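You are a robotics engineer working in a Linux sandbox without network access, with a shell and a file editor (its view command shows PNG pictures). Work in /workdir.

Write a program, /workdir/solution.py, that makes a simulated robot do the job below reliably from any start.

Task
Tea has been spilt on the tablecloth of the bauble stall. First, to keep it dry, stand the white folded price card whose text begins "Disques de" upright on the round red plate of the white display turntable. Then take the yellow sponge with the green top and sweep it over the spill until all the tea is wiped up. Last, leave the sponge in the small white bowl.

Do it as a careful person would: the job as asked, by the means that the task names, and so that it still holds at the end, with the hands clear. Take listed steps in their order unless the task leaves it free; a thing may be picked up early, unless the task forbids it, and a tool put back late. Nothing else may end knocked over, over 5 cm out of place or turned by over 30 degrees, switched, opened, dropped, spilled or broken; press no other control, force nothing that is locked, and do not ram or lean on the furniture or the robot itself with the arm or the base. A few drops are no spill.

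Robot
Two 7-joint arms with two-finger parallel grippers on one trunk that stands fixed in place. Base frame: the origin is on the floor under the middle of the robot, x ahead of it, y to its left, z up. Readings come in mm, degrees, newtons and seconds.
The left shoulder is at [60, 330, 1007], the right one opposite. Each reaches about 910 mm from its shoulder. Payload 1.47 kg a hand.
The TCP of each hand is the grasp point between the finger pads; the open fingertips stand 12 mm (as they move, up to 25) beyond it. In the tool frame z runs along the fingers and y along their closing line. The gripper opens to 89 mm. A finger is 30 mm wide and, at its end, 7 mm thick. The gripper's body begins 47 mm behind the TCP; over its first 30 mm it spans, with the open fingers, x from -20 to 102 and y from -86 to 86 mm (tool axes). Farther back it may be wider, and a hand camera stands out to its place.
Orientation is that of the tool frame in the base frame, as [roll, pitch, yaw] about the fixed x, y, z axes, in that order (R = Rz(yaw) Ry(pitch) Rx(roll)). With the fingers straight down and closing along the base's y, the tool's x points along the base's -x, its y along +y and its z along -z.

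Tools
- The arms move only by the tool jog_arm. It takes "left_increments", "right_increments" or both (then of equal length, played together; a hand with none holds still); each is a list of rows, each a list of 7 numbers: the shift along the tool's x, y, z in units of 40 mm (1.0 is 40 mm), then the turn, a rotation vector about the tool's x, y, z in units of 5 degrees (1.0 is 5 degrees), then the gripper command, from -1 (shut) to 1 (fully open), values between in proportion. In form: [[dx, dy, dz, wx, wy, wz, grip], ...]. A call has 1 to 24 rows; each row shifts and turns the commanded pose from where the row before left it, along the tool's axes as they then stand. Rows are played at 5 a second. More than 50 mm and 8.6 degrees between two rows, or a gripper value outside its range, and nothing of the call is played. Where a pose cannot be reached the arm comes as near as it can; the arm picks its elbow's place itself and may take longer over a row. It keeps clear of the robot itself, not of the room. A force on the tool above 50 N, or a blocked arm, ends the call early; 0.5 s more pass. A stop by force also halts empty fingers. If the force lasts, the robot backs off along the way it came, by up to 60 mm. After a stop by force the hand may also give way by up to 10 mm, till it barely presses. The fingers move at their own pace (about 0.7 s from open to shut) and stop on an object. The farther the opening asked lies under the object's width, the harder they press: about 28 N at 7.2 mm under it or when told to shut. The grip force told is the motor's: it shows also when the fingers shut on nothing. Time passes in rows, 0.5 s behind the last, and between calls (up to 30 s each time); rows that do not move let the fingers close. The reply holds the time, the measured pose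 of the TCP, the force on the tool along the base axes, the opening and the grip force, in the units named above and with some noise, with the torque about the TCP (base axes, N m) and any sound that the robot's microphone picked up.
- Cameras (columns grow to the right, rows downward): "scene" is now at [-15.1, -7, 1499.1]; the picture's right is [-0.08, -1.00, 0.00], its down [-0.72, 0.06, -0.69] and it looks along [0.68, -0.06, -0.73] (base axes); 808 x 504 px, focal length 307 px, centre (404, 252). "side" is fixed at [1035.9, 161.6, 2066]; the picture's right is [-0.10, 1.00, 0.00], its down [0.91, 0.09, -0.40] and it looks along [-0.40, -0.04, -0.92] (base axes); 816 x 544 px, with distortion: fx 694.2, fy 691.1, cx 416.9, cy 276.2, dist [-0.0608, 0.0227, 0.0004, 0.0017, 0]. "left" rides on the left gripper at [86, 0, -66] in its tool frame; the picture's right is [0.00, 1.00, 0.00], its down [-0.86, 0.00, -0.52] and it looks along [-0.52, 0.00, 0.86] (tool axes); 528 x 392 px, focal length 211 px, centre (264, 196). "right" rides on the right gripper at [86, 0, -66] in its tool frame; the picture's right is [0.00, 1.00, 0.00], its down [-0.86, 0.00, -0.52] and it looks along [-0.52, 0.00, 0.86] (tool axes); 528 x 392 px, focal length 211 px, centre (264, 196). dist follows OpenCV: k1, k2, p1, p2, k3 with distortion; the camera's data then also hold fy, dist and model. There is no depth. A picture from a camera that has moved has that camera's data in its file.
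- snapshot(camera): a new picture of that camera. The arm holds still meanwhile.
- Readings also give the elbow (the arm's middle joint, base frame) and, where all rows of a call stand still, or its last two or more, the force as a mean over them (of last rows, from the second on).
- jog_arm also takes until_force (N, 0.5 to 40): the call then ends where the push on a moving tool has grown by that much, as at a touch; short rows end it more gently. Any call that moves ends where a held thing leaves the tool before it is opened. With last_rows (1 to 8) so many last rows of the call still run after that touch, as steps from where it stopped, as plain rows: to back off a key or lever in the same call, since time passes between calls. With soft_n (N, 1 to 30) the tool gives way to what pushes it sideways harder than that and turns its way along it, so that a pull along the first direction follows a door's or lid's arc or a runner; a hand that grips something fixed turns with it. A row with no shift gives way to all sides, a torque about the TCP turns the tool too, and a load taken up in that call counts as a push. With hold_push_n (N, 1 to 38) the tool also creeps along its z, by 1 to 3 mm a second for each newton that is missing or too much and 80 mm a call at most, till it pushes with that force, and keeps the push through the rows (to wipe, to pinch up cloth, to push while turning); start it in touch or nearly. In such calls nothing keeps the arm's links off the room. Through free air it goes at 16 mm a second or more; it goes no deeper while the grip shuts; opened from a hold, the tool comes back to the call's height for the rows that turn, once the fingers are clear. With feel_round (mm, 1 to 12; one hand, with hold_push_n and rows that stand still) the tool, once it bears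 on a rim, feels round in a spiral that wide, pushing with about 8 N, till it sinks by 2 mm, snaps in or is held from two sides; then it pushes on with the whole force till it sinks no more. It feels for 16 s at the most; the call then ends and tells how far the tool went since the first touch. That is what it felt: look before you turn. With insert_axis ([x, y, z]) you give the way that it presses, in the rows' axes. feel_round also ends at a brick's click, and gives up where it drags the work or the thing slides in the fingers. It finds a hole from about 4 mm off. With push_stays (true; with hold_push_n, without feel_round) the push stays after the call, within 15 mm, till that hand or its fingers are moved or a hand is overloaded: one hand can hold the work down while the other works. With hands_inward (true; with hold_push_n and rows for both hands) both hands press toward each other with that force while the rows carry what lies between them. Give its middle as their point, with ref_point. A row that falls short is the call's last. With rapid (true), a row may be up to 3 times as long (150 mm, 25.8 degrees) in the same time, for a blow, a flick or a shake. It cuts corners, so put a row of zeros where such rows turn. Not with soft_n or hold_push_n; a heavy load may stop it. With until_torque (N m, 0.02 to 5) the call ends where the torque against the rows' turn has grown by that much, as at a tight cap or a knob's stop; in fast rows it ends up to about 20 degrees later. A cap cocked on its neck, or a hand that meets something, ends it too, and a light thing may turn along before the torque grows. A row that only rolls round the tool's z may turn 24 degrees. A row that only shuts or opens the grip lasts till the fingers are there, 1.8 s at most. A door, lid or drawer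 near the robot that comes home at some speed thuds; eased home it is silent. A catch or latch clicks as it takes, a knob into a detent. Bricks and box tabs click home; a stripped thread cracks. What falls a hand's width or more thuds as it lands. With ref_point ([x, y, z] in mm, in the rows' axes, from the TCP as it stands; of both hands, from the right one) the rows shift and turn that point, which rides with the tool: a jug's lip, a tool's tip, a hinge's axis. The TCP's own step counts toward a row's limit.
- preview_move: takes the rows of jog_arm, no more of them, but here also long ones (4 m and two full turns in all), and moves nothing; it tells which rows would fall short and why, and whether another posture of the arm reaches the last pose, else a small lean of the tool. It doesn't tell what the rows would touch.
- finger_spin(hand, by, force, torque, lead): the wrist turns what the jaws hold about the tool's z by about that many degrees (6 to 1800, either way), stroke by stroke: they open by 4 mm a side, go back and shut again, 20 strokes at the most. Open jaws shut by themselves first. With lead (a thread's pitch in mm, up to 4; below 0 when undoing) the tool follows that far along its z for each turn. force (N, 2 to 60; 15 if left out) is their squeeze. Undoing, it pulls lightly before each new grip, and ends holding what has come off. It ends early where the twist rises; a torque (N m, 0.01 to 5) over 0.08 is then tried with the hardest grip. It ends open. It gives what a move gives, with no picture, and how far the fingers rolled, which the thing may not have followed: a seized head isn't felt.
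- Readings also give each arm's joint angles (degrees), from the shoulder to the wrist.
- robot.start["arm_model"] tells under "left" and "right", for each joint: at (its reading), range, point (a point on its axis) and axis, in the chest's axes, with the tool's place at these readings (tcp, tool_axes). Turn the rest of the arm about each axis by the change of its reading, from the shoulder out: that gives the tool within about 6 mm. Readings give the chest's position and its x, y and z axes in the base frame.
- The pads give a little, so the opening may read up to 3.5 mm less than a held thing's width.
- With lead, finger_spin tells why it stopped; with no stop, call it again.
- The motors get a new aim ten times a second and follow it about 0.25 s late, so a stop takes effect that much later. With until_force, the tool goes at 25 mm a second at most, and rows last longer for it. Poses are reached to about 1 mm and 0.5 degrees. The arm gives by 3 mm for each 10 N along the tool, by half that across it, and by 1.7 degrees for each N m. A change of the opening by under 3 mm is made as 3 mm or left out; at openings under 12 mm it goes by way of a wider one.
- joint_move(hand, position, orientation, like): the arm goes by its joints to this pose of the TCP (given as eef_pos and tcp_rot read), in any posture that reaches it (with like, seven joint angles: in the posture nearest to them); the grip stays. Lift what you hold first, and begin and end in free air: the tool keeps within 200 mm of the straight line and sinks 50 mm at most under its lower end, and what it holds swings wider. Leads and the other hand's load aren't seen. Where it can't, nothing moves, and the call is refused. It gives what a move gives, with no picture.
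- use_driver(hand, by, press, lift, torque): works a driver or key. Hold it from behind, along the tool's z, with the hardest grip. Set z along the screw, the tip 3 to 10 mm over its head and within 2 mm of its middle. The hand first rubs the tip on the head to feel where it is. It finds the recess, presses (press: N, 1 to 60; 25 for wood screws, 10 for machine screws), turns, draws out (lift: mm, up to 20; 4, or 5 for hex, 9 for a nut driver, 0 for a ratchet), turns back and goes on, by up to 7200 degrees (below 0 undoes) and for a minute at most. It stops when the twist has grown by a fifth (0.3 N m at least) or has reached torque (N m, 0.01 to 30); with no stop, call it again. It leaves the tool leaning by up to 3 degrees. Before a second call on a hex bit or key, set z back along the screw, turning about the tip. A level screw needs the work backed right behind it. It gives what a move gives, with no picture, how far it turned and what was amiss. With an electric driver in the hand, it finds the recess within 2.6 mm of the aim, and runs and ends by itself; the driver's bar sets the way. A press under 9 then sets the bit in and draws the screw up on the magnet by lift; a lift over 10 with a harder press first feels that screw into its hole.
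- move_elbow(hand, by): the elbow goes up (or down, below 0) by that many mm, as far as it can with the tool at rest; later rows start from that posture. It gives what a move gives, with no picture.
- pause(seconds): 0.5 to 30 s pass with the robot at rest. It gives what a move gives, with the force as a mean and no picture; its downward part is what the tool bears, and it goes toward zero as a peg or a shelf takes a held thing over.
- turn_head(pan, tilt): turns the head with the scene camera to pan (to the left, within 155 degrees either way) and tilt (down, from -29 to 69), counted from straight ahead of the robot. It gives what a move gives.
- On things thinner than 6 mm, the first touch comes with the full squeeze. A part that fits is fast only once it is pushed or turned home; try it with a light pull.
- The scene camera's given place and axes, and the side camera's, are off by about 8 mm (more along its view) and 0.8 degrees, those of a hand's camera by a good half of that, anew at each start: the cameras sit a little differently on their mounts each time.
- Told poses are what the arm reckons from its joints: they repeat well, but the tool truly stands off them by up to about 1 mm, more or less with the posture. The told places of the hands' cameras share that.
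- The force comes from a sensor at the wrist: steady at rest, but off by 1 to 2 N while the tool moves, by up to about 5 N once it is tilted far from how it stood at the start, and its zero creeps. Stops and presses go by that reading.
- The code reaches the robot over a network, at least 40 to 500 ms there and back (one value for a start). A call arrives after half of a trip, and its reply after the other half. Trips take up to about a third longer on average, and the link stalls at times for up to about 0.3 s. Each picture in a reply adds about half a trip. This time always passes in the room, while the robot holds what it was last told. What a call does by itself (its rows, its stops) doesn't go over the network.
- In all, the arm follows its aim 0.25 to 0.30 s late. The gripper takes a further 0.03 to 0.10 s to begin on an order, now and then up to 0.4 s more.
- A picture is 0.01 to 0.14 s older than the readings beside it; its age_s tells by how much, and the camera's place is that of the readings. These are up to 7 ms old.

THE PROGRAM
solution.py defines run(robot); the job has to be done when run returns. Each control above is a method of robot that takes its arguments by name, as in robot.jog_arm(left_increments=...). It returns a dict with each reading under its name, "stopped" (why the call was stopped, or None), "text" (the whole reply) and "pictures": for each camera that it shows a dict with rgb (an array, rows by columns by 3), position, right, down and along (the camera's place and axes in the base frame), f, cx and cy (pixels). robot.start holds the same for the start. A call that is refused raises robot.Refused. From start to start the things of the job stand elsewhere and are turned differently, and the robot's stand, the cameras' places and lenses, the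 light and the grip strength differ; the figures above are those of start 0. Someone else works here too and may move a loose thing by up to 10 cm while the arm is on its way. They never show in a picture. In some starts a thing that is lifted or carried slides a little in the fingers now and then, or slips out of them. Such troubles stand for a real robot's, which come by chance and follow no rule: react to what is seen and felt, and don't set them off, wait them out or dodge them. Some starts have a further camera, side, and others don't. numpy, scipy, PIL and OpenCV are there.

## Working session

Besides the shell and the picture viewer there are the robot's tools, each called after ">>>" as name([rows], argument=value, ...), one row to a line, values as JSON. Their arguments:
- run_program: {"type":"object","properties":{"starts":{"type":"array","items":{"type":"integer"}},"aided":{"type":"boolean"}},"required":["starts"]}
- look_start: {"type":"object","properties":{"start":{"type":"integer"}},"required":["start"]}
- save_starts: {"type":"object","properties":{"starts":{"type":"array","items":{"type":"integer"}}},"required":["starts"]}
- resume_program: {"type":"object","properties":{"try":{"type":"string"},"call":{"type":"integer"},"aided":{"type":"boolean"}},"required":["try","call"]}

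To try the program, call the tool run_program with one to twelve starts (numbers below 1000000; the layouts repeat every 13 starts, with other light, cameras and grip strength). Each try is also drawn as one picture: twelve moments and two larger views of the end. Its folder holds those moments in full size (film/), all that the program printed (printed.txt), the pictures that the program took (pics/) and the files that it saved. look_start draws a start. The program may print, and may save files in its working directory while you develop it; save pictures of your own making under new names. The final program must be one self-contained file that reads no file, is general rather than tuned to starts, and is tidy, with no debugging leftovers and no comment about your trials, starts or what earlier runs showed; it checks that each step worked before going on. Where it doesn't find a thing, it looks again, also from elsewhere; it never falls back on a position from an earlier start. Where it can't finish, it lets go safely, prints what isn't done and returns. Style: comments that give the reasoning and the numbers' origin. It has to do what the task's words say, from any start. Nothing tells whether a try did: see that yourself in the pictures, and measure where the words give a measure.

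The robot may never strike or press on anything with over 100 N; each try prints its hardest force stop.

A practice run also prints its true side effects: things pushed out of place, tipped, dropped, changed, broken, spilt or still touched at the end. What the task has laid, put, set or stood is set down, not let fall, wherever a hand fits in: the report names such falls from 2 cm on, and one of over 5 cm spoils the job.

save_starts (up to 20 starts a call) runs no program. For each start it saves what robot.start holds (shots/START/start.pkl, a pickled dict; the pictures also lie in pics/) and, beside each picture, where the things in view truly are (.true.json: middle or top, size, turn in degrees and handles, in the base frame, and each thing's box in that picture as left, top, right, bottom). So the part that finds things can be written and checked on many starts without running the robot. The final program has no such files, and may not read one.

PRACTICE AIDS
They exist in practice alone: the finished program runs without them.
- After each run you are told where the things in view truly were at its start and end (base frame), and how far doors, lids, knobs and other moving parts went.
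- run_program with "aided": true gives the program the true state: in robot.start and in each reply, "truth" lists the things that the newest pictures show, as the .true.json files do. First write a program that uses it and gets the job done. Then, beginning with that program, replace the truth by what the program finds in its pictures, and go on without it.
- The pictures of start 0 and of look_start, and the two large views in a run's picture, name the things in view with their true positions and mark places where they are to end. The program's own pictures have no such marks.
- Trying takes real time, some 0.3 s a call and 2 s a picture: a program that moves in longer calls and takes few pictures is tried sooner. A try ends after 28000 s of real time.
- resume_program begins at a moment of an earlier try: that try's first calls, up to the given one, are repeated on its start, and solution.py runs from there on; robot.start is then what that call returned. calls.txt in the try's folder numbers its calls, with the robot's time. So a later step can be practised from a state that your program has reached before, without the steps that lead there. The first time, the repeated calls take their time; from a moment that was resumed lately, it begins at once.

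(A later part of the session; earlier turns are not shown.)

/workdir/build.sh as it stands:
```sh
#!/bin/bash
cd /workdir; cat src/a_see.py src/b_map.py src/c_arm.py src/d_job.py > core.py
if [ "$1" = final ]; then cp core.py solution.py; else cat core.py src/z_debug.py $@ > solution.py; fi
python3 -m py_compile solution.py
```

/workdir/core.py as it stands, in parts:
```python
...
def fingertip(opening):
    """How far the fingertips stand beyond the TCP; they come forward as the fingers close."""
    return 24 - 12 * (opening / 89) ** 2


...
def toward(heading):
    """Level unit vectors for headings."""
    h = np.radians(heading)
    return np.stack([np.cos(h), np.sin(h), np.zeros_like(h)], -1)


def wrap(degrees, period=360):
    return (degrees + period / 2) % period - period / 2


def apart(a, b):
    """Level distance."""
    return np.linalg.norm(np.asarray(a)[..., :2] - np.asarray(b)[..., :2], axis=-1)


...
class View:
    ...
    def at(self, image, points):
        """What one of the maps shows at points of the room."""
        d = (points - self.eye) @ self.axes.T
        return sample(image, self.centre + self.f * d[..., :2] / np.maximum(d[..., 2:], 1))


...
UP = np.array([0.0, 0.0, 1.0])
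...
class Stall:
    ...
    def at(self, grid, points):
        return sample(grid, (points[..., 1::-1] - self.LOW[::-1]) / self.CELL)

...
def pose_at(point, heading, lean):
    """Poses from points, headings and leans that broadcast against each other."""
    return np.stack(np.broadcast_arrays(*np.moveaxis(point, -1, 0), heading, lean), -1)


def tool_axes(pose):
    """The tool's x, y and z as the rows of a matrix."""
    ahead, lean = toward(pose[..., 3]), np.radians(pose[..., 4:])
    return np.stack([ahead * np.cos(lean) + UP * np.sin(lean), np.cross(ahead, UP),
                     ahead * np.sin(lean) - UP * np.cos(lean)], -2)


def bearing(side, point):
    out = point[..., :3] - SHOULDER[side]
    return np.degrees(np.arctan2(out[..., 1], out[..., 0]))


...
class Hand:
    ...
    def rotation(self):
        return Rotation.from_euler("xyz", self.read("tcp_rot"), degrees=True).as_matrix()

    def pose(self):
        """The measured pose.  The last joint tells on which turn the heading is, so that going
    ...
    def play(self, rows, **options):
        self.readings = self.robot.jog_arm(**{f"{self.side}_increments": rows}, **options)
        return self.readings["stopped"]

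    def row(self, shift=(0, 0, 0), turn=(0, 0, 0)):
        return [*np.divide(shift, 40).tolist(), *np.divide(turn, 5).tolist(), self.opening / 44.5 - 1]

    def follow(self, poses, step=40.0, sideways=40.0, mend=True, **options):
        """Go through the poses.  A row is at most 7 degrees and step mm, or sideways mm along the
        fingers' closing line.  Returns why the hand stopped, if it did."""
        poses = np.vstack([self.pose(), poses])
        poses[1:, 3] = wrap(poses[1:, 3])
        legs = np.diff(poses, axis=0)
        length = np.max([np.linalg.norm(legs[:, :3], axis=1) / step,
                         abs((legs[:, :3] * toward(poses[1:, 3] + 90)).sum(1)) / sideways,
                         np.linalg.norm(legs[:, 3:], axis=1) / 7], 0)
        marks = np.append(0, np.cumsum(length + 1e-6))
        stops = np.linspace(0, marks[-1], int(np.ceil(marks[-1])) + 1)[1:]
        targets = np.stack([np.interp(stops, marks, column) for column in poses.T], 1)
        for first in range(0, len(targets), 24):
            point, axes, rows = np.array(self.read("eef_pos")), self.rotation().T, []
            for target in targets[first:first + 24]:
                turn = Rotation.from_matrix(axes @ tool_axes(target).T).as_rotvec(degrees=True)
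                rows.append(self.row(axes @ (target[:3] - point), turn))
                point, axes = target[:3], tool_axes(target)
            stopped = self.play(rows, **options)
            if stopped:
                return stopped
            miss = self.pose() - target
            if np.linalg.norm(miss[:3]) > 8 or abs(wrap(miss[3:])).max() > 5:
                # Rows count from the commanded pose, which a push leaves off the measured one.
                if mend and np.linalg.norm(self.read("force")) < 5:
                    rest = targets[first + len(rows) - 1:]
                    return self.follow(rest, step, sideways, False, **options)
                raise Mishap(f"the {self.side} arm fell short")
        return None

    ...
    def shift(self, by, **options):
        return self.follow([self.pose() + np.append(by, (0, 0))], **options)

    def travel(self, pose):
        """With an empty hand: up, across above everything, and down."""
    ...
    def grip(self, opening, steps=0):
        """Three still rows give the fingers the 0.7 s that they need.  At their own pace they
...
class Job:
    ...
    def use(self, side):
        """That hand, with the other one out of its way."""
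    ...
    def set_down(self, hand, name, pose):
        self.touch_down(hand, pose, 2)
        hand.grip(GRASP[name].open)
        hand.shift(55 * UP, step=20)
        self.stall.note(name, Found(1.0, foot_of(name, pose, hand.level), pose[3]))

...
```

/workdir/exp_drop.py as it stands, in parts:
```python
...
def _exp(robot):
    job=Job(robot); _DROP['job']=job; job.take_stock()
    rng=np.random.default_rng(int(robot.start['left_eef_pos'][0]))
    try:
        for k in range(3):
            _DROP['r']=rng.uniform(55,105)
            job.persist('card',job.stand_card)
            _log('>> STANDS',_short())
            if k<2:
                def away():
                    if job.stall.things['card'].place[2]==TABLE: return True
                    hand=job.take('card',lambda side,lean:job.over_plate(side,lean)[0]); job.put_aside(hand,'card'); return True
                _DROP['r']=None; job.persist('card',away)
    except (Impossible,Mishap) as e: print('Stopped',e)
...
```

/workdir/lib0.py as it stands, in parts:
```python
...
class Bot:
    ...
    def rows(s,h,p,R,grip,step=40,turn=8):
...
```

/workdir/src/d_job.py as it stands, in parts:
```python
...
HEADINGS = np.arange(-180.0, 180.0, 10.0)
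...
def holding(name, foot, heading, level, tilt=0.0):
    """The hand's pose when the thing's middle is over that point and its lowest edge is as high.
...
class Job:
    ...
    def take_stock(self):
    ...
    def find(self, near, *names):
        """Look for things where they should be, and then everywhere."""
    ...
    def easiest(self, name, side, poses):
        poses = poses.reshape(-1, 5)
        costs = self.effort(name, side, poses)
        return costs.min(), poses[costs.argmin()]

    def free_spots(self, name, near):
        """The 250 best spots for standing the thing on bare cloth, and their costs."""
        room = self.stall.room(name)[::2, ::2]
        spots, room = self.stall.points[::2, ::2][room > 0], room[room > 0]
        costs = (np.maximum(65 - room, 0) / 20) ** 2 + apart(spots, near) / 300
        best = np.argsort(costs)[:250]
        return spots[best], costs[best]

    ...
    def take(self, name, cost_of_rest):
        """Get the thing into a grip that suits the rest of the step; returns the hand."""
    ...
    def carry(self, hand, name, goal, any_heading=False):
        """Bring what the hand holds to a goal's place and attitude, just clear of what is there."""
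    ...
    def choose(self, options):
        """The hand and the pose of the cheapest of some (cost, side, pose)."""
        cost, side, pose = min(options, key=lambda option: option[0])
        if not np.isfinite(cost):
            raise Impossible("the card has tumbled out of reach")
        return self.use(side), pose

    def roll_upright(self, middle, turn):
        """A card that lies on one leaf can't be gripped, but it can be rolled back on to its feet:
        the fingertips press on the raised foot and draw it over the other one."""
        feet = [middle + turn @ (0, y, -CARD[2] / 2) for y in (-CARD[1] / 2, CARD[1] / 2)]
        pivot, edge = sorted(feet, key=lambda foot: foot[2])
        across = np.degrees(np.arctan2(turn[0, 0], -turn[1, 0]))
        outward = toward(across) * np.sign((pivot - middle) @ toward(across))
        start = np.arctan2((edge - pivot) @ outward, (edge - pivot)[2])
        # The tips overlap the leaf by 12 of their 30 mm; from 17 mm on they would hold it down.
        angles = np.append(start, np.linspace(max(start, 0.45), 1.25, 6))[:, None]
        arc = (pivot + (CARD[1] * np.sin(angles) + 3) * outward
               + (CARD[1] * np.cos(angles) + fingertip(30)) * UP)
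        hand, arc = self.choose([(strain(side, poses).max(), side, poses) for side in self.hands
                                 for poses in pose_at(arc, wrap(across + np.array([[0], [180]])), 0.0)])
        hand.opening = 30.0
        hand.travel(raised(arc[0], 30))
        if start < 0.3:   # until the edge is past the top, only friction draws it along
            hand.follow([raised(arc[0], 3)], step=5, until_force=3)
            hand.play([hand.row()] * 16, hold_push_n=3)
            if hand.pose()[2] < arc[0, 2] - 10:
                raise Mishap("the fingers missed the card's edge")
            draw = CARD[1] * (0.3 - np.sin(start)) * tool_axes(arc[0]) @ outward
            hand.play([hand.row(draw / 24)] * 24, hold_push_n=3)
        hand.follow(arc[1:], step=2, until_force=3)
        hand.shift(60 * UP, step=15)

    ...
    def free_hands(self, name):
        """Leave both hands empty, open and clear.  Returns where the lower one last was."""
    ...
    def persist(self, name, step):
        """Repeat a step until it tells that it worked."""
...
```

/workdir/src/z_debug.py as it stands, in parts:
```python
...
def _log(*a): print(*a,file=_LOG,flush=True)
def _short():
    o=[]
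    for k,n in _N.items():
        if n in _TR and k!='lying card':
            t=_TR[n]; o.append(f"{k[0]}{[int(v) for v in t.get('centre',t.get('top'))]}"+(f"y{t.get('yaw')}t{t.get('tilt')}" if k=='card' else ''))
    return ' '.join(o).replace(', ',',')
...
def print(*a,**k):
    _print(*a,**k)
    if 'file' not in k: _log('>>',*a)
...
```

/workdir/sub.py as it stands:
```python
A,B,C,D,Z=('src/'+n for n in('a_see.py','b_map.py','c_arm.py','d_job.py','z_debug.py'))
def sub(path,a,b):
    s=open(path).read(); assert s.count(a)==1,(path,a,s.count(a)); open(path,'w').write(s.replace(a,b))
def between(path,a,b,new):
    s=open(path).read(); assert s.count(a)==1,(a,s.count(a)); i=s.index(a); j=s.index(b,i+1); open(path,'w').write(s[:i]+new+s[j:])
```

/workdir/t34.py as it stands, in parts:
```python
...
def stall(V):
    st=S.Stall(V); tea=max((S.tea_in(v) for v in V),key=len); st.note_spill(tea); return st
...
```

View /workdir/view/m1.png

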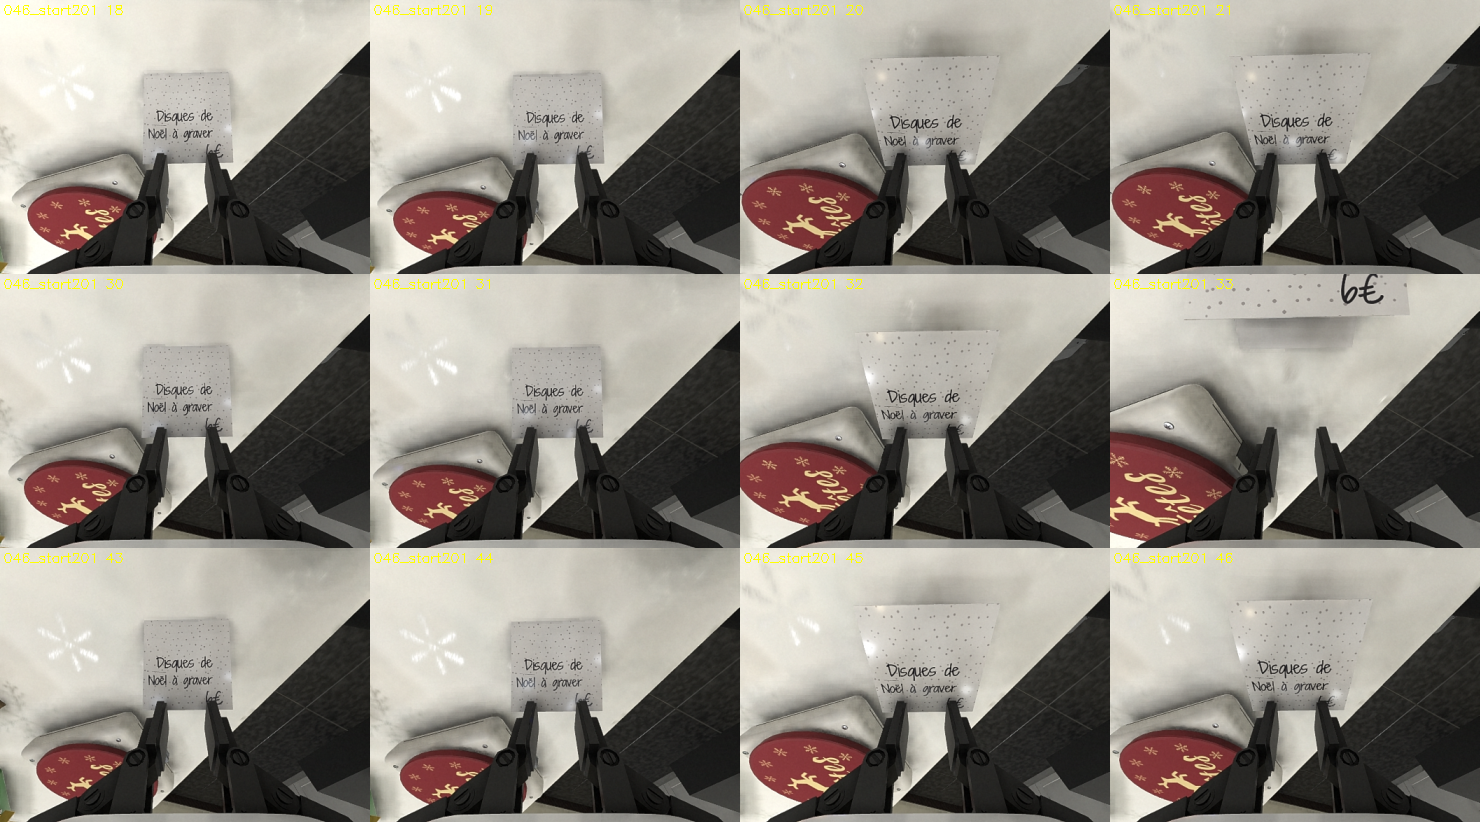

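```bash
cd /workdir && python3 - <<'E'
from sub import *
between(D,"        # The tips overlap the leaf by 12 of their 30 mm","        hand, arc = self.choose(",
'''        # Once the upper leaf is level (at 0.33), it follows the inner corner of the 30 mm wide tips
        # round the pivot.  It is 48 mm from the pivot, and 3 mm less give a push of 1 to 2 N.
        angles = np.linspace(max(start - 0.33, 0), 1.05, 8)[:, None]
        arc = pivot + (45 * np.sin(angles) + 15) * outward + 45 * np.cos(angles) * UP
        if start < 0.3:   # before that, the tips lie flat on its edge and draw it along by friction
            arc[0] = edge + 3 * outward
        arc += fingertip(30) * UP
''')
sub(D,"        if start < 0.3:   # until the edge is past the top, only friction draws it along\n","        if start < 0.3:\n")
sub(D,"hand.follow(arc[1:], step=2, until_force=3)","hand.follow(arc[1:], step=2, until_force=6)")
E
sed -n '/def roll_upright/,/def lift_upright/p' src/d_job.py
cat > exp_roll2.py <<'E'

def _exp(robot):
    job=Job(robot); job.take_stock()
    rng=np.random.default_rng(int(robot.start['left_eef_pos'][0]))
    def lay():
        p=job.stall.things['card'].place
        spots,cost=job.free_spots('card',np.array([540.,330.,750.]))
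        room=job.stall.at(job.stall.room('card').astype(np.float32),spots); spot=spots[room.argmax()]
        hand=job.take('card',lambda side,lean: job.easiest('card',side,holding('card',spot,HEADINGS,lean))[0]+lean/5)
        hs=bearing(hand.side,spot)+rng.uniform(-70,70)
        goal=holding('card',spot,hs,hand.level)
        job.carry(hand,'card',goal)
        hand.shift(25*UP)
        s=rng.choice([-1,1]); ax=tool_axes(hand.pose())@toward(hand.pose()[3])
        hand.play([hand.row(turn=s*7*ax)]*9)
        hand.play([hand.row(hand.rotation().T@(-2*UP))]*12,until_force=2)
        hand.grip(62)
        hand.play([hand.row((0,0,-15))]*4)
        hand.play([hand.row(hand.rotation().T@(20*UP))]*3)
        hand.play([hand.row(turn=-s*7*ax)]*9)
        return True
    _ru=Job.roll_upright
    def ru(s,m,t):
        _log('>> ROLL from',_short()[:32]); _ru(s,m,t); s.robot.snapshot(camera='left'); s.robot.snapshot(camera='right'); print('rolled',_short()[:32])
    Job.roll_upright=ru
    try:
        for k in range(4):
            job.persist('card',lay)
            near=job.free_hands('card')
            for _ in range(4):
                try: job.find(near,'card'); break
                except Mishap as m: near=job.free_hands('card')
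            print('STANDS',_short()[:32])
    except (Impossible,Mishap) as e: print('Stopped',e)
_run=_exp
E
./build.sh exp_roll2.py
```

```text
    def roll_upright(self, middle, turn):
        """A card that lies on one leaf can't be gripped, but it can be rolled back on to its feet:
        the fingertips press on the raised foot and draw it over the other one."""
        feet = [middle + turn @ (0, y, -CARD[2] / 2) for y in (-CARD[1] / 2, CARD[1] / 2)]
        pivot, edge = sorted(feet, key=lambda foot: foot[2])
        across = np.degrees(np.arctan2(turn[0, 0], -turn[1, 0]))
        outward = toward(across) * np.sign((pivot - middle) @ toward(across))
        start = np.arctan2((edge - pivot) @ outward, (edge - pivot)[2])
        # Once the upper leaf is level (at 0.33), it follows the inner corner of the 30 mm wide tips
        # round the pivot.  It is 48 mm from the pivot, and 3 mm less give a push of 1 to 2 N.
        angles = np.linspace(max(start - 0.33, 0), 1.05, 8)[:, None]
        arc = pivot + (45 * np.sin(angles) + 15) * outward + 45 * np.cos(angles) * UP
        if start < 0.3:   # before that, the tips lie flat on its edge and draw it along by friction
            arc[0] = edge + 3 * outward
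        arc += fingertip(30) * UP
        hand, arc = self.choose([(strain(side, poses).max(), side, poses) for side in self.hands
                                 for poses in pose_at(arc, wrap(across + np.array([[0], [180]])), 0.0)])
        hand.opening = 30.0
        hand.travel(raised(arc[0], 30))
        if start < 0.3:
            hand.follow([raised(arc[0], 3)], step=5, until_force=3)
            hand.play([hand.row()] * 16, hold_push_n=3)
            if hand.pose()[2] < arc[0, 2] - 10:
                raise Mishap("the fingers missed the card's edge")
            draw = CARD[1] * (0.3 - np.sin(start)) * tool_axes(arc[0]) @ outward
            hand.play([hand.row(draw / 24)] * 24, hold_push_n=3)
        hand.follow(arc[1:], step=2, until_force=6)
        hand.shift(60 * UP, step=15)

    def lift_upright(self, middle, turn):
```

>>> run_program(starts=[1,6,9,10], aided=true)

```text
start 1: the program ran to its end; ended at 1164 s after 367 calls; force stops 0; side effects: card left tipped; sponge was laid on the spill, not wiped over it; picture: runs/047_start1/film.png
truly, at the start (base frame, mm): christmas disc price card middle [516.0, -231.0, 787.0], turned -59.0 degrees; turntable top [638.0, 385.0, 796.0], turned 72.0 degrees; sponge middle [710.0, 200.0, 766.0]; weighing bowl middle [560.0, 200.0, 774.0], turned -90.0 degrees; acrylic disc middle [567.0, -353.0, 751.0], turned -60.0 degrees; acrylic disc middle [644.0, -287.0, 751.0], turned -52.0 degrees; bauble middle [741.0, -47.0, 814.0], turned -27.0 degrees; wooden peg middle [463.0, -413.0, 746.0], turned -90.0 degrees; bauble middle [753.0, -223.0, 790.0], turned -33.0 degrees; bauble cap middle [757.0, -15.0, 823.0], turned -27.0 degrees; bauble cap middle [773.0, -193.0, 797.0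], turned -33.0 degrees; bauble middle [770.0, -153.0, 787.0], turned -32.0 degrees; bauble cap middle [788.0, -123.0, 794.0], turned -32.0 degrees; turntable plate middle [638.0, 385.0, 792.0], turned to 0.0 degrees (shut 0.0, open 360.0); bauble middle [754.0, -303.0, 789.0], turned -36.0 degrees; bauble cap middle [776.0, -273.0, 795.0], turned -36.0 degrees
truly, at the end (base frame, mm): christmas disc price card middle [616.0, 629.0, 762.0], turned -36.0 degrees; turntable top [638.0, 385.0, 796.0], turned 72.0 degrees; sponge middle [717.0, 197.0, 766.0]; weighing bowl middle [560.0, 200.0, 774.0], turned -90.0 degrees; turntable plate middle [638.0, 385.0, 792.0], turned to 0.0 degrees (shut 0.0, open 360.0); eighteen euro price card middle [535.0, -548.0, 753.0], turned -86.0 degrees; bauble cap middle [643.0, -580.0, 830.0], turned -56.0 degrees; display turntable middle [638.0, 385.0, 768.0], turned 72.0 degrees; wooden peg middle [463.0, -413.0, 746.0], turned -90.0 degrees; bauble middle [629.0, -572.0, 797.0], turned -56.0 degrees; cash box key middle [771.0, 777.0, 790.0], turned to 0.0 degrees (shut 0.0, open 90.0); acrylic disc middle [600.0, -456.0, 751.0], turned -70.0 degrees; bauble cap middle [642.0, -695.0, 831.0], turned -64.0 degrees; speckled card stand middle [639.0, -560.0, 761.0], turned -89.0 degrees; bauble middle [630.0, -689.0, 797.0], turned -64.0 degrees; acrylic disc middle [567.0, -353.0, 751.0], turned -60.0 degrees
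truly, parts that move: turntable plate turns from 0 (shut) to 360 (open) degrees: 0 at the start, 0 to 0 on the way, 0 at the end; turntable switch slides from 0 (shut) to 14 (open) mm: 0 at the start, 0 to 0 on the way, 0 at the end; cash box key turns from 0 (shut) to 90 (open) degrees: 0 at the start, 0 to 0 on the way, 0 at the end; cash box lid turns from 0 (shut) to 105 (open) degrees: -0 at the start, -0 to -0 on the way, -0 at the end
Looking again: stopped in row 13 (left hand): the held thing left the tool
Looking again: the card had tumbled
Looking again: stopped in row 20 (left hand): the held thing left the tool
rolled c[635,231,794]y70.0t42 s[711,199
Looking again: the card had tumbled
rolled c[658,224,787]y71.0t0 s[717,197,
Looking again: the card had tumbled
Looking again: stopped in row 18 (left hand): the held thing left the tool
Stopped the card has tumbled out of reach

start 6: the program ran to its end; ended at 361 s after 160 calls; force stops 0; side effects: card left tipped; sponge was laid on the spill, not wiped over it; picture: runs/047_start6/film.png
truly, at the start (base frame, mm): christmas disc price card middle [464.0, -216.0, 787.0], turned 70.0 degrees; turntable top [567.0, 522.0, 796.0], turned -43.0 degrees; sponge middle [506.0, 37.0, 766.0]; weighing bowl middle [516.0, 170.0, 774.0], turned -91.0 degrees; turntable switch middle [506.0, 467.0, 767.0], slid to 0.0 (shut 0.0, open 14.0); turntable plate middle [567.0, 522.0, 792.0], turned to 0.0 degrees (shut 0.0, open 360.0); display turntable middle [567.0, 522.0, 768.0], turned -43.0 degrees; bauble middle [691.0, -47.0, 814.0], turned -27.0 degrees; bauble cap middle [707.0, -15.0, 823.0], turned -27.0 degrees; acrylic disc middle [594.0, -287.0, 751.0], turned -52.0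 degrees; bauble middle [720.0, -153.0, 787.0], turned -32.0 degrees; bauble middle [703.0, -223.0, 790.0], turned -33.0 degrees; bauble cap middle [723.0, -193.0, 797.0], turned -33.0 degrees; bauble cap middle [738.0, -123.0, 794.0], turned -32.0 degrees; acrylic disc middle [517.0, -353.0, 751.0], turned -60.0 degrees; bauble cap middle [714.0, 101.0, 795.0], turned -25.0 degrees
truly, at the end (base frame, mm): christmas disc price card middle [684.0, 413.0, 762.0], turned 173.0 degrees; turntable top [567.0, 522.0, 796.0], turned -43.0 degrees; sponge middle [506.0, 37.0, 766.0]; weighing bowl middle [516.0, 170.0, 774.0], turned -91.0 degrees; bauble cap middle [714.0, 101.0, 795.0], turned -25.0 degrees; bauble middle [699.0, 70.0, 786.0], turned -25.0 degrees; bauble cap middle [593.0, -580.0, 830.0], turned -56.0 degrees; bauble middle [853.0, 139.0, 789.0], turned -37.0 degrees; eighteen euro price card middle [485.0, -548.0, 753.0], turned -86.0 degrees; bauble middle [579.0, -572.0, 797.0], turned -56.0 degrees; bauble cap middle [707.0, -15.0, 823.0], turned -27.0 degrees; bauble middle [807.0, 43.0, 788.0], turned -51.0 degrees; wooden peg middle [413.0, -413.0, 746.0], turned -90.0 degrees; bauble cap middle [592.0, -695.0, 831.0], turned -64.0 degrees; turntable switch middle [506.0, 467.0, 767.0], slid to 0.0 (shut 0.0, open 14.0); small yarn tree middle [895.0, 461.0, 998.0], turned -90.0 degrees
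truly, parts that move: turntable switch slides from 0 (shut) to 14 (open) mm: 0 at the start, 0 to 0 on the way, 0 at the end; turntable plate turns from 0 (shut) to 360 (open) degrees: 0 at the start, 0 to 0 on the way, 0 at the end
Looking again: stopped in row 15 (left hand): the held thing left the tool
Looking again: stopped in row 3 (left hand): the held thing left the tool
STANDS c[697,329,787]y119.0t0 s[506,37,
STANDS c[713,270,787]y-116.0t0 s[506,37
STANDS c[675,256,787]y-162.0t0 s[506,37
 - last[2], 0) * UP, step=20)
    ~~~~~~~~~~^^^^^^^^^^^^^^^^^^^^^^^^^^^^^^^^^^^^^^^
  File "solution.py", line 743, in shift
    return self.follow([self.pose() + np.append(by, (0, 0))], **options)
           ~~~~~~~~~~~^^^^^^^^^^^^^^^^^^^^^^^^^^^^^^^^^^^^^^^^^^^^^^^^^^
  File "solution.py", line 725, in follow
    stopped = self.play(rows, **options)
  File "solution.py", line 701, in play
    self.readings = self.robot.jog_arm(**{f"{self.side}_increments": rows}, **options)
                    ~~~~~~~~~~~~~~~~~~^^^^^^^^^^^^^^^^^^^^^^^^^^^^^^^^^^^^^^^^^^^^^^^^
  File "solution.py", line 1507, in call
    r=getattr(s._r,name)(**kw); s.n+=1
           ~~~~~~~~~~~~^^
Refused: row 1 steps farther than a row can; nothing moved

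start 9: the program ran to its end; ended at 211 s after 110 calls; force stops 0; side effects: sponge was laid on the spill, not wiped over it; picture: runs/047_start9/film.png
truly, at the start (base frame, mm): christmas disc price card middle [527.0, -251.0, 787.0], turned -81.0 degrees; turntable top [560.0, 397.0, 796.0], turned -85.0 degrees; sponge middle [618.0, -11.0, 766.0]; weighing bowl middle [720.0, 179.0, 774.0], turned -38.0 degrees; turntable switch middle [478.0, 397.0, 767.0], slid to 0.0 (shut 0.0, open 14.0); turntable plate middle [560.0, 397.0, 792.0], turned to 0.0 degrees (shut 0.0, open 360.0); display turntable middle [560.0, 397.0, 768.0], turned -85.0 degrees; bauble middle [741.0, -96.0, 814.0], turned -27.0 degrees; bauble cap middle [757.0, -65.0, 823.0], turned -27.0 degrees; bauble cap middle [764.0, 51.0, 795.0], turned -25.0 degrees; bauble middle [749.0, 20.0, 786.0], turned -25.0 degrees; acrylic disc middle [644.0, -337.0, 751.0], turned -52.0 degrees; bauble middle [770.0, -203.0, 787.0], turned -32.0 degrees; acrylic disc middle [567.0, -403.0, 751.0], turned -60.0 degrees; bauble cap middle [788.0, -173.0, 794.0], turned -32.0 degrees; bauble middle [753.0, -273.0, 790.0], turned -33.0 degrees
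truly, at the end (base frame, mm): christmas disc price card middle [571.0, 160.0, 787.0], turned 12.0 degrees; turntable top [560.0, 397.0, 796.0], turned -85.0 degrees; sponge middle [618.0, -11.0, 766.0]; weighing bowl middle [720.0, 179.0, 774.0], turned -38.0 degrees; bauble cap middle [764.0, 51.0, 795.0], turned -25.0 degrees; bauble middle [749.0, 20.0, 786.0], turned -25.0 degrees; bauble cap middle [757.0, -65.0, 823.0], turned -27.0 degrees; bauble middle [741.0, -96.0, 814.0], turned -27.0 degrees; turntable plate middle [560.0, 397.0, 792.0], turned to 0.0 degrees (shut 0.0, open 360.0); display turntable middle [560.0, 397.0, 768.0], turned -85.0 degrees; wooden peg middle [463.0, -463.0, 746.0], turned -90.0 degrees; eighteen euro price card middle [535.0, -598.0, 753.0], turned -86.0 degrees; turntable switch middle [478.0, 397.0, 767.0], slid to 0.0 (shut 0.0, open 14.0); bauble middle [857.0, -7.0, 788.0], turned -51.0 degrees; bauble cap middle [643.0, -629.0, 830.0], turned -56.0 degrees; bauble middle [903.0, 89.0, 789.0], turned -37.0 degrees
truly, parts that move: turntable switch slides from 0 (shut) to 14 (open) mm: 0 at the start, 0 to 0 on the way, 0 at the end; turntable plate turns from 0 (shut) to 360 (open) degrees: 0 at the start, 0 to 0 on the way, 0 at the end
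Looking again: stopped in row 6 (right hand): the held thing left the tool
Looking again: stopped in row 20 (right hand): the held thing left the tool
Looking again: stopped in row 6 (left hand): the held thing left the tool
 - last[2], 0) * UP, step=20)
    ~~~~~~~~~~^^^^^^^^^^^^^^^^^^^^^^^^^^^^^^^^^^^^^^^
  File "solution.py", line 743, in shift
    return self.follow([self.pose() + np.append(by, (0, 0))], **options)
           ~~~~~~~~~~~^^^^^^^^^^^^^^^^^^^^^^^^^^^^^^^^^^^^^^^^^^^^^^^^^^
  File "solution.py", line 725, in follow
    stopped = self.play(rows, **options)
  File "solution.py", line 701, in play
    self.readings = self.robot.jog_arm(**{f"{self.side}_increments": rows}, **options)
                    ~~~~~~~~~~~~~~~~~~^^^^^^^^^^^^^^^^^^^^^^^^^^^^^^^^^^^^^^^^^^^^^^^^
  File "solution.py", line 1507, in call
    r=getattr(s._r,name)(**kw); s.n+=1
           ~~~~~~~~~~~~^^
Refused: row 1 steps farther than a row can; nothing moved

start 10: the program ran to its end; ended at 269 s after 141 calls; force stops 0; side effects: sponge was laid on the spill, not wiped over it; picture: runs/047_start10/film.png
truly, at the start (base frame, mm): christmas disc price card middle [565.0, -303.0, 787.0], turned -56.0 degrees; turntable top [576.0, 336.0, 796.0], turned -29.0 degrees; sponge middle [578.0, -7.0, 766.0]; weighing bowl middle [523.0, 154.0, 774.0], turned 77.0 degrees; turntable plate middle [576.0, 336.0, 792.0], turned to 0.0 degrees (shut 0.0, open 360.0); display turntable middle [576.0, 336.0, 768.0], turned -29.0 degrees; turntable switch middle [531.0, 268.0, 767.0], slid to 0.0 (shut 0.0, open 14.0); bauble middle [741.0, -97.0, 814.0], turned -27.0 degrees; bauble cap middle [757.0, -65.0, 823.0], turned -27.0 degrees; acrylic disc middle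 [644.0, -337.0, 751.0], turned -52.0 degrees; acrylic disc middle [567.0, -403.0, 751.0], turned -60.0 degrees; bauble middle [770.0, -203.0, 787.0], turned -32.0 degrees; bauble cap middle [764.0, 51.0, 795.0], turned -25.0 degrees; bauble middle [753.0, -273.0, 790.0], turned -33.0 degrees; small yarn tree middle [945.0, 411.0, 998.0], turned -90.0 degrees; bauble cap middle [773.0, -243.0, 797.0], turned -33.0 degrees
truly, at the end (base frame, mm): christmas disc price card middle [596.0, 526.0, 787.0], turned -31.0 degrees; turntable top [576.0, 336.0, 796.0], turned -29.0 degrees; sponge middle [578.0, -7.0, 766.0]; weighing bowl middle [523.0, 154.0, 774.0], turned 77.0 degrees; turntable plate middle [576.0, 336.0, 792.0], turned to 0.0 degrees (shut 0.0, open 360.0); cash box key middle [771.0, 727.0, 790.0], turned to 0.0 degrees (shut 0.0, open 90.0); display turntable middle [576.0, 336.0, 768.0], turned -29.0 degrees; cash box lid middle [850.0, 725.0, 826.0], turned to -0.0 degrees (shut 0.0, open 105.0); wooden peg middle [463.0, -463.0, 746.0], turned -90.0 degrees; cash box middle [852.0, 725.0, 776.0], turned -90.0 degrees; eighteen euro price card middle [535.0, -598.0, 753.0], turned -86.0 degrees; turntable switch middle [531.0, 268.0, 767.0], slid to 0.0 (shut 0.0, open 14.0); bauble middle [629.0, -622.0, 797.0], turned -56.0 degrees; acrylic disc middle [600.0, -506.0, 751.0], turned -70.0 degrees; acrylic disc middle [567.0, -403.0, 751.0], turned -60.0 degrees; wooden sledge middle [928.0, 421.0, 820.0], turned -34.0 degrees
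truly, parts that move: turntable plate turns from 0 (shut) to 360 (open) degrees: 0 at the start, 0 to 0 on the way, 0 at the end; turntable switch slides from 0 (shut) to 14 (open) mm: 0 at the start, 0 to 0 on the way, 0 at the end; cash box key turns from 0 (shut) to 90 (open) degrees: 0 at the start, 0 to 0 on the way, 0 at the end; cash box lid turns from 0 (shut) to 105 (open) degrees: -0 at the start, -0 to -0 on the way, -0 at the end
STANDS c[571,594,787]y43.0t0 s[578,-7,7
STANDS c[616,605,787]y6.0t0 s[578,-7,76
STANDS c[615,606,787]y9.0t0 s[578,-7,76
 - last[2], 0) * UP, step=20)
    ~~~~~~~~~~^^^^^^^^^^^^^^^^^^^^^^^^^^^^^^^^^^^^^^^
  File "solution.py", line 743, in shift
    return self.follow([self.pose() + np.append(by, (0, 0))], **options)
           ~~~~~~~~~~~^^^^^^^^^^^^^^^^^^^^^^^^^^^^^^^^^^^^^^^^^^^^^^^^^^
  File "solution.py", line 725, in follow
    stopped = self.play(rows, **options)
  File "solution.py", line 701, in play
    self.readings = self.robot.jog_arm(**{f"{self.side}_increments": rows}, **options)
                    ~~~~~~~~~~~~~~~~~~^^^^^^^^^^^^^^^^^^^^^^^^^^^^^^^^^^^^^^^^^^^^^^^^
  File "solution.py", line 1507, in call
    r=getattr(s._r,name)(**kw); s.n+=1
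           ~~~~~~~~~~~~^^
Refused: row 1 steps farther than a row can; nothing moved
```

```bash
cd /workdir; grep -v 'mounting' runs/047_start1/moves.txt | sed 's/ s\[.*$//' | grep -n '>>\|tumbled\|plan\|left the tool\|hold_push' | cut -c1-200; echo; grep -v 'mounting' runs/047_start1/moves.txt | sed 's/ s\[.*$//' | tail -42 | cut -c1-180
```

```text
56:   plan card left [ 516. -231.  815.  -58.   10.] None
66:57 t135.2 l 24  [664.0,229.2,862.5] [179.8,-10.0,14.5] [0.3,-0.1,-0.1] 15.4 0.0 q [0,27,12,100,-14,43,34] stopped in row 13 (left hand): the held thing left the tool; the comma c[646,225,803]y3.0t3
67:>> Looking again: stopped in row 13 (left hand): the held thing left the tool
82:   tumbled 0.93 [646.  225.5 804. ] [ 0.52 -0.09  0.85] c[645,225,803]y3.0t31
98:>> Looking again: the card had tumbled
107:   plan card left [624. 112. 813. -19.   0.] None
115:98 t252.2 l 24  [671.4,235.0,871.4] [179.8,-0.3,38.5] [0.0,-0.1,-0.1] 15.4 0.1 q [10,33,-2,86,1,59,46] stopped in row 20 (left hand): the held thing left the tool; the comma c[640,227,800]y57.0t29
116:>> Looking again: stopped in row 20 (left hand): the held thing left the tool
131:   tumbled 0.63 [783.  196.5 789.5] [ 0.33 -0.93  0.15] c[638,230,793]y70.0t50
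143:   tumbled 0.61 [761.  184.  795.5] [-0.59  0.19  0.79] c[638,230,793]y70.0t50
166:   tumbled 0.68 [502.5 183.5 788.5] [-0.99  0.13  0.09] c[638,230,793]y70.0t50
176:   tumbled 0.63 [544.  190.5 806.5] [-0.17 -0.97  0.15] c[638,230,793]y70.0t50
217:   tumbled 0.86 [637.5 230.  793. ] [-0.01 -0.75  0.66] c[638,230,793]y70.0t50
227:   tumbled 0.84 [638. 230. 794.] [0.   0.77 0.64] c[638,230,793]y70.0t50
228:>> ROLL from c[638,230,793]y70.0t50
238:>> rolled c[635,231,794]y70.0t42
239:>> Looking again: the card had tumbled
254:   tumbled 0.63 [503.5 133.  804. ] [ 0.74  0.32 -0.6 ] c[635,231,794]y70.0t42
263:   tumbled 0.66 [546. 190. 808.] [ 0.   -1.    0.01] c[635,231,794]y70.0t42
294:   tumbled 0.67 [501.  549.  788.5] [-0.98  0.18  0.02] c[635,231,794]y70.0t42
304:   tumbled 0.54 [483.  580.5 794. ] [-0.98  0.13 -0.16] c[635,231,794]y70.0t42
343:   tumbled 0.89 [635.  231.  794.5] [-0.   -0.67  0.74] c[635,231,794]y70.0t42
355:   tumbled 0.88 [635.5 231.5 795.5] [0.   0.68 0.73] c[635,231,794]y70.0t42
356:>> ROLL from c[635,231,794]y70.0t42
366:>> rolled c[658,224,787]y71.0t0
367:>> Looking again: the card had tumbled
377:   plan card left [658. 224. 813.  71.   0.] None
385:322 t1041.2 l 24  [755.5,350.5,873.8] [-179.8,0.3,89.8] [-0.4,0.2,-0.3] 15.4 0.0 q [6,56,-18,49,16,76,82] stopped in row 18 (left hand): the held thing left the tool; the comma c[756,310,787]y84.0
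386:>> Looking again: stopped in row 18 (left hand): the held thing left the tool
396:   plan card left [757. 310. 813.  84.   0.] None
407:340 t1086.3 l 9  [610.0,619.6,879.9] [-117.5,0.0,-31.1] [0.3,1.0,0.0] 15.4 0.0 q [43,72,-86,119,-64,-21,45] stopped in row 9 (left hand): the held thing left the tool; the comman c[634,654,792]y-3
426:   tumbled 0.93 [616.  628.5 764. ] [-0.   -0.95 -0.31] c[616,629,762]y-36.0t109
438:   tumbled 0.92 [616.         628.5        763.55437081] [ 0.01  0.95 -0.32] c[616,629,762]y-36.0t109
439:>> ROLL from c[616,629,762]y-36.0t109
440:>> Stopped the card has tumbled out of reach

   fit card 1 0.76 [756. 309. 750.] 83.8 err [ 0. -1.] -0.2 0.1s
333 t1063.2 l 1  [756.4,308.8,858.2] [-179.9,0.0,83.9] [-0.4,0.1,0.0] 62.4 0.2 q [9,56,-16,51,13,74,80]  
334 t1066.8 l 8 {'until_force': 4} [755.6,308.4,813.3] [-179.9,0.0,83.4] [-0.2,0.4,0.0] 62.4 0.2 q [9,58,-15,55,14,68,79]  
335 t1070.8 l 13  [755.6,308.5,813.3] [-179.9,0.0,83.4] [-0.3,0.1,0.2] 17.9 6.7 q [9,58,-15,55,14,68,79]  c[756,310,788]y83.0t0
336 t1072.8 l 5  [755.1,309.5,873.0] [-179.8,0.0,83.5] [-0.2,0.3,-0.4] 18.2 8.7 q [9,55,-15,50,13,75,80]  c[755,311,847]y83.0t0
337 t1078.7 l 24  [742.1,443.7,876.3] [-180.0,-0.5,-46.6] [-0.2,-0.1,-0.3] 17.9 6.2 q [-12,52,4,54,-3,73,-54]  c[743,443,851]y-47.0t0
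338 t1082.1 l 12  [609.8,619.8,854.2] [-179.6,0.2,-30.9] [0.4,0.0,-0.2] 17.9 6.3 q [-25,35,-2,86,1,58,-59]  c[611,620,829]y-31.0t1
339 t1083.5 l 1  [609.5,620.5,878.4] [179.9,0.1,-31.0] [-0.2,0.0,0.0] 17.9 6.4 q [-26,34,-2,84,1,61,-59]  c[611,620,853]y-31.0t0
340 t1086.3 l 9  [610.0,619.6,879.9] [-117.5,0.0,-31.1] [0.3,1.0,0.0] 15.4 0.0 q [43,72,-86,119,-64,-21,45] stopped in row 9 (left hand): the held thing left the tool; the comman c
341 t1089.6 l 12 {'until_force': 2} [609.9,619.5,855.5] [-117.5,0.0,-31.1] [0.0,0.5,-0.1] 15.4 0.0 q [43,77,-85,119,-59,-23,45]  
342 t1091.7 l 3  [610.0,619.5,855.7] [-117.5,0.0,-31.1] [0.2,0.8,-0.1] 62.1 0.1 q [43,77,-85,119,-59,-23,45]  
343 t1093.5 l 4  [582.3,573.5,882.8] [-117.5,0.0,-31.1] [0.2,0.6,-0.2] 62.1 0.1 q [54,69,-88,128,-64,-18,45]  
344 t1095.2 l 3  [582.5,573.6,943.4] [-117.6,0.1,-31.2] [-0.1,0.6,0.2] 62.1 0.1 q [57,46,-88,128,-77,-2,39]  
345 t1098.0 l 9  [583.0,573.6,943.5] [179.3,0.0,-31.1] [-0.1,0.3,-0.2] 62.1 0.1 q [2,25,-33,91,15,68,-65]  
346 pause {'seconds': 0.5}
347 t1101.0 l 3  [582.8,573.9,943.3] [179.4,0.0,-31.1] [-0.2,0.1,-0.2] 62.1 0.0 q [2,25,-33,91,15,68,-65]  
348 t1102.2 l 1  [582.7,574.0,943.4] [179.9,0.3,-31.1] [-0.2,0.1,-0.1] 62.1 0.1 q [2,25,-33,91,14,67,-65]  
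349 t1105.3 l 10  [512.7,477.2,915.2] [180.0,-38.1,25.0] [-0.1,1.3,0.0] 62.1 0.1 q [-27,-7,1,149,-53,0,53]  
350 snap left pic 100 c[616,629,762]y-36.0t109
351 t1108.0 l 5  [486.9,635.2,926.7] [179.8,-21.3,24.8] [-0.1,0.3,0.0] 62.1 0.0 q [0,1,-36,130,11,28,-20]  
352 snap left pic 101 c[616,629,762]y-36.0t109
   fit card 2 0.57 [552.5 418.  750. ] 85.5 err [ -63.5 -211. ] -58.5 0.5s
353 t1110.9 l 4  [577.1,541.5,944.6] [-179.9,-6.2,25.4] [0.1,0.5,-0.2] 62.1 0.1 q [5,15,-30,105,8,55,-2]  
354 snap left pic 102 c[616,629,762]y-36.0t109
355 t1113.8 l 6  [456.3,565.6,914.0] [-179.8,-42.5,24.5] [-0.1,0.1,0.3] 62.1 0.1 q [-5,-10,-31,159,-19,-12,6]  
356 snap left pic 103 c[616,629,762]y-36.0t109
   fit card 4 0.58 [612. 626. 750.] 147.0 err [-4. -3.] 3.0 1.0s
   tumbled 0.93 [616.  628.5 764. ] [-0.   -0.95 -0.31] c[616,629,762]y-36.0t109
357 t1146.6 l 3  [547.7,532.1,914.9] [180.0,-38.4,28.6] [0.0,0.9,-0.3] 62.1 0.2 q [-122,-4,98,144,-12,-3,18]  
358 snap left pic 104 c[616,629,762]y-36.0t109
359 t1149.2 l 3  [547.6,531.9,1030.1] [179.7,-38.3,28.7] [0.0,0.4,-0.5] 62.1 0.1 q [-60,-15,38,136,14,18,-3]  
360 t1151.4 l 6  [409.5,530.1,1030.1] [180.0,-0.2,20.1] [0.0,-0.2,-0.5] 62.1 0.1 q [-59,-16,26,121,7,73,-16]  
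361 t1153.7 joint_move left [-4.8, -15.8, -22.1, 121.6, -6.1, 73.2, -4.3] None
362 t1156.9 l 6  [520.1,684.7,928.6] [-179.9,-19.9,28.1] [0.0,0.3,-0.3] 62.1 0.0 q [-11,12,-28,116,16,33,-22]  
363 snap left pic 105 c[616,629,762]y-36.0t109
364 t1159.4 l 4  [611.4,592.5,944.0] [-179.7,-6.3,28.3] [0.2,0.7,-0.6] 62.1 0.0 q [-4,25,-25,91,11,59,-4]  
365 snap left pic 106 c[616,629,762]y-36.0t109
366 t1163.5 l 6  [488.5,618.8,913.0] [179.4,-42.0,28.8] [-0.2,1.0,-0.1] 62.1 0.1 q [56,12,-84,136,95,9,-85]  
367 snap left pic 107 c[616,629,762]y-36.0t109
   tumbled 0.92 [616.         628.5        763.55437081] [ 0.01  0.95 -0.32] c[616,629,762]y-36.0t109
>> ROLL from c[616,629,762]y-36.0t109
>> Stopped the card has tumbled out of reach
```

```bash
cd /workdir && python3 - <<'E'
from sub import *
sub(C,'''                rows.append(self.row(axes @ (target[:3] - point), turn))
                point, axes = target[:3], tool_axes(target)
''','''                turn /= max(np.linalg.norm(turn) / 8.5, 1)   # a hand that is askew catches up
                rows.append(self.row(axes @ (target[:3] - point), turn))
                point, axes = target[:3], Rotation.from_rotvec(-turn, degrees=True).as_matrix() @ axes
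''')
E
cat > exp_roll2.py <<'E'

def _exp(robot):
    job=Job(robot); job.take_stock()
    rng=np.random.default_rng(int(robot.start['left_eef_pos'][0]))
    st=job.stall
    room=st.room('card').astype(np.float32); ok=(st.points[...,0]<660)&(st.points[...,1]<480)&(st.points[...,1]>-100)
    spot=st.points[np.unravel_index((room*ok).argmax(),room.shape)]; print('spot',spot,(room*ok).max())
    def bring():
        if apart(st.things['card'].place,spot)<25: return True
        hand=job.take('card',lambda side,lean: job.easiest('card',side,holding('card',spot,HEADINGS,lean))[0]+lean/20)
        goal=job.easiest('card',hand.side,holding('card',spot,HEADINGS,hand.level))[1]; goal[3]+=rng.uniform(-50,50)
        job.carry(hand,'card',goal); job.set_down(hand,'card',goal); job.find(spot,'card'); return False
    def push():
        _,p,yaw=st.things['card']
        d=max((yaw+90,yaw-90),key=lambda a: st.at(room,p+70*toward(a)))
        a=p-30*toward(d)+(60+fingertip(20))*UP; b=a+78*toward(d)
        hand=job.use('left'); h=min((wrap(d),wrap(d+180)),key=lambda h: abs(wrap(h-bearing('left',p))))
        hand.opening=20.; hand.travel(pose_at(a+30*UP,h,0.)); hand.follow([pose_at(a,h,0.)],step=5,until_force=3)
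        hand.follow([pose_at(b,h,0.)],step=4,sideways=4,until_force=4); hand.shift(60*UP)
        return p+50*toward(d)
    _ru=Job.roll_upright
    def ru(s,m,t):
        b=_short().split(' ')[0]; _ru(s,m,t); s.robot.snapshot(camera='left'); print('rolled',b,_short().split(' ')[0])
    Job.roll_upright=ru
    try:
        for k in range(4):
            job.persist('card',bring)
            near=push(); job.free_hands('card')
            for _ in range(4):
                try: job.find(near,'card'); break
                except Mishap as m: near=job.free_hands('card')
    except (Impossible,Mishap) as e: print('Stopped',e)
_run=_exp
E
./build.sh exp_roll2.py; python3 - <<'E'
import numpy as np
from scipy.spatial.transform import Rotation as R
a=R.random(random_state=1).as_matrix(); b=R.from_rotvec([3,4,-2],degrees=True).as_matrix()@a
t=R.from_matrix(a@b.T).as_rotvec(degrees=True); print(abs(R.from_rotvec(-t,degrees=True).as_matrix()@a-b).max())
E
```

```text
0.0
```

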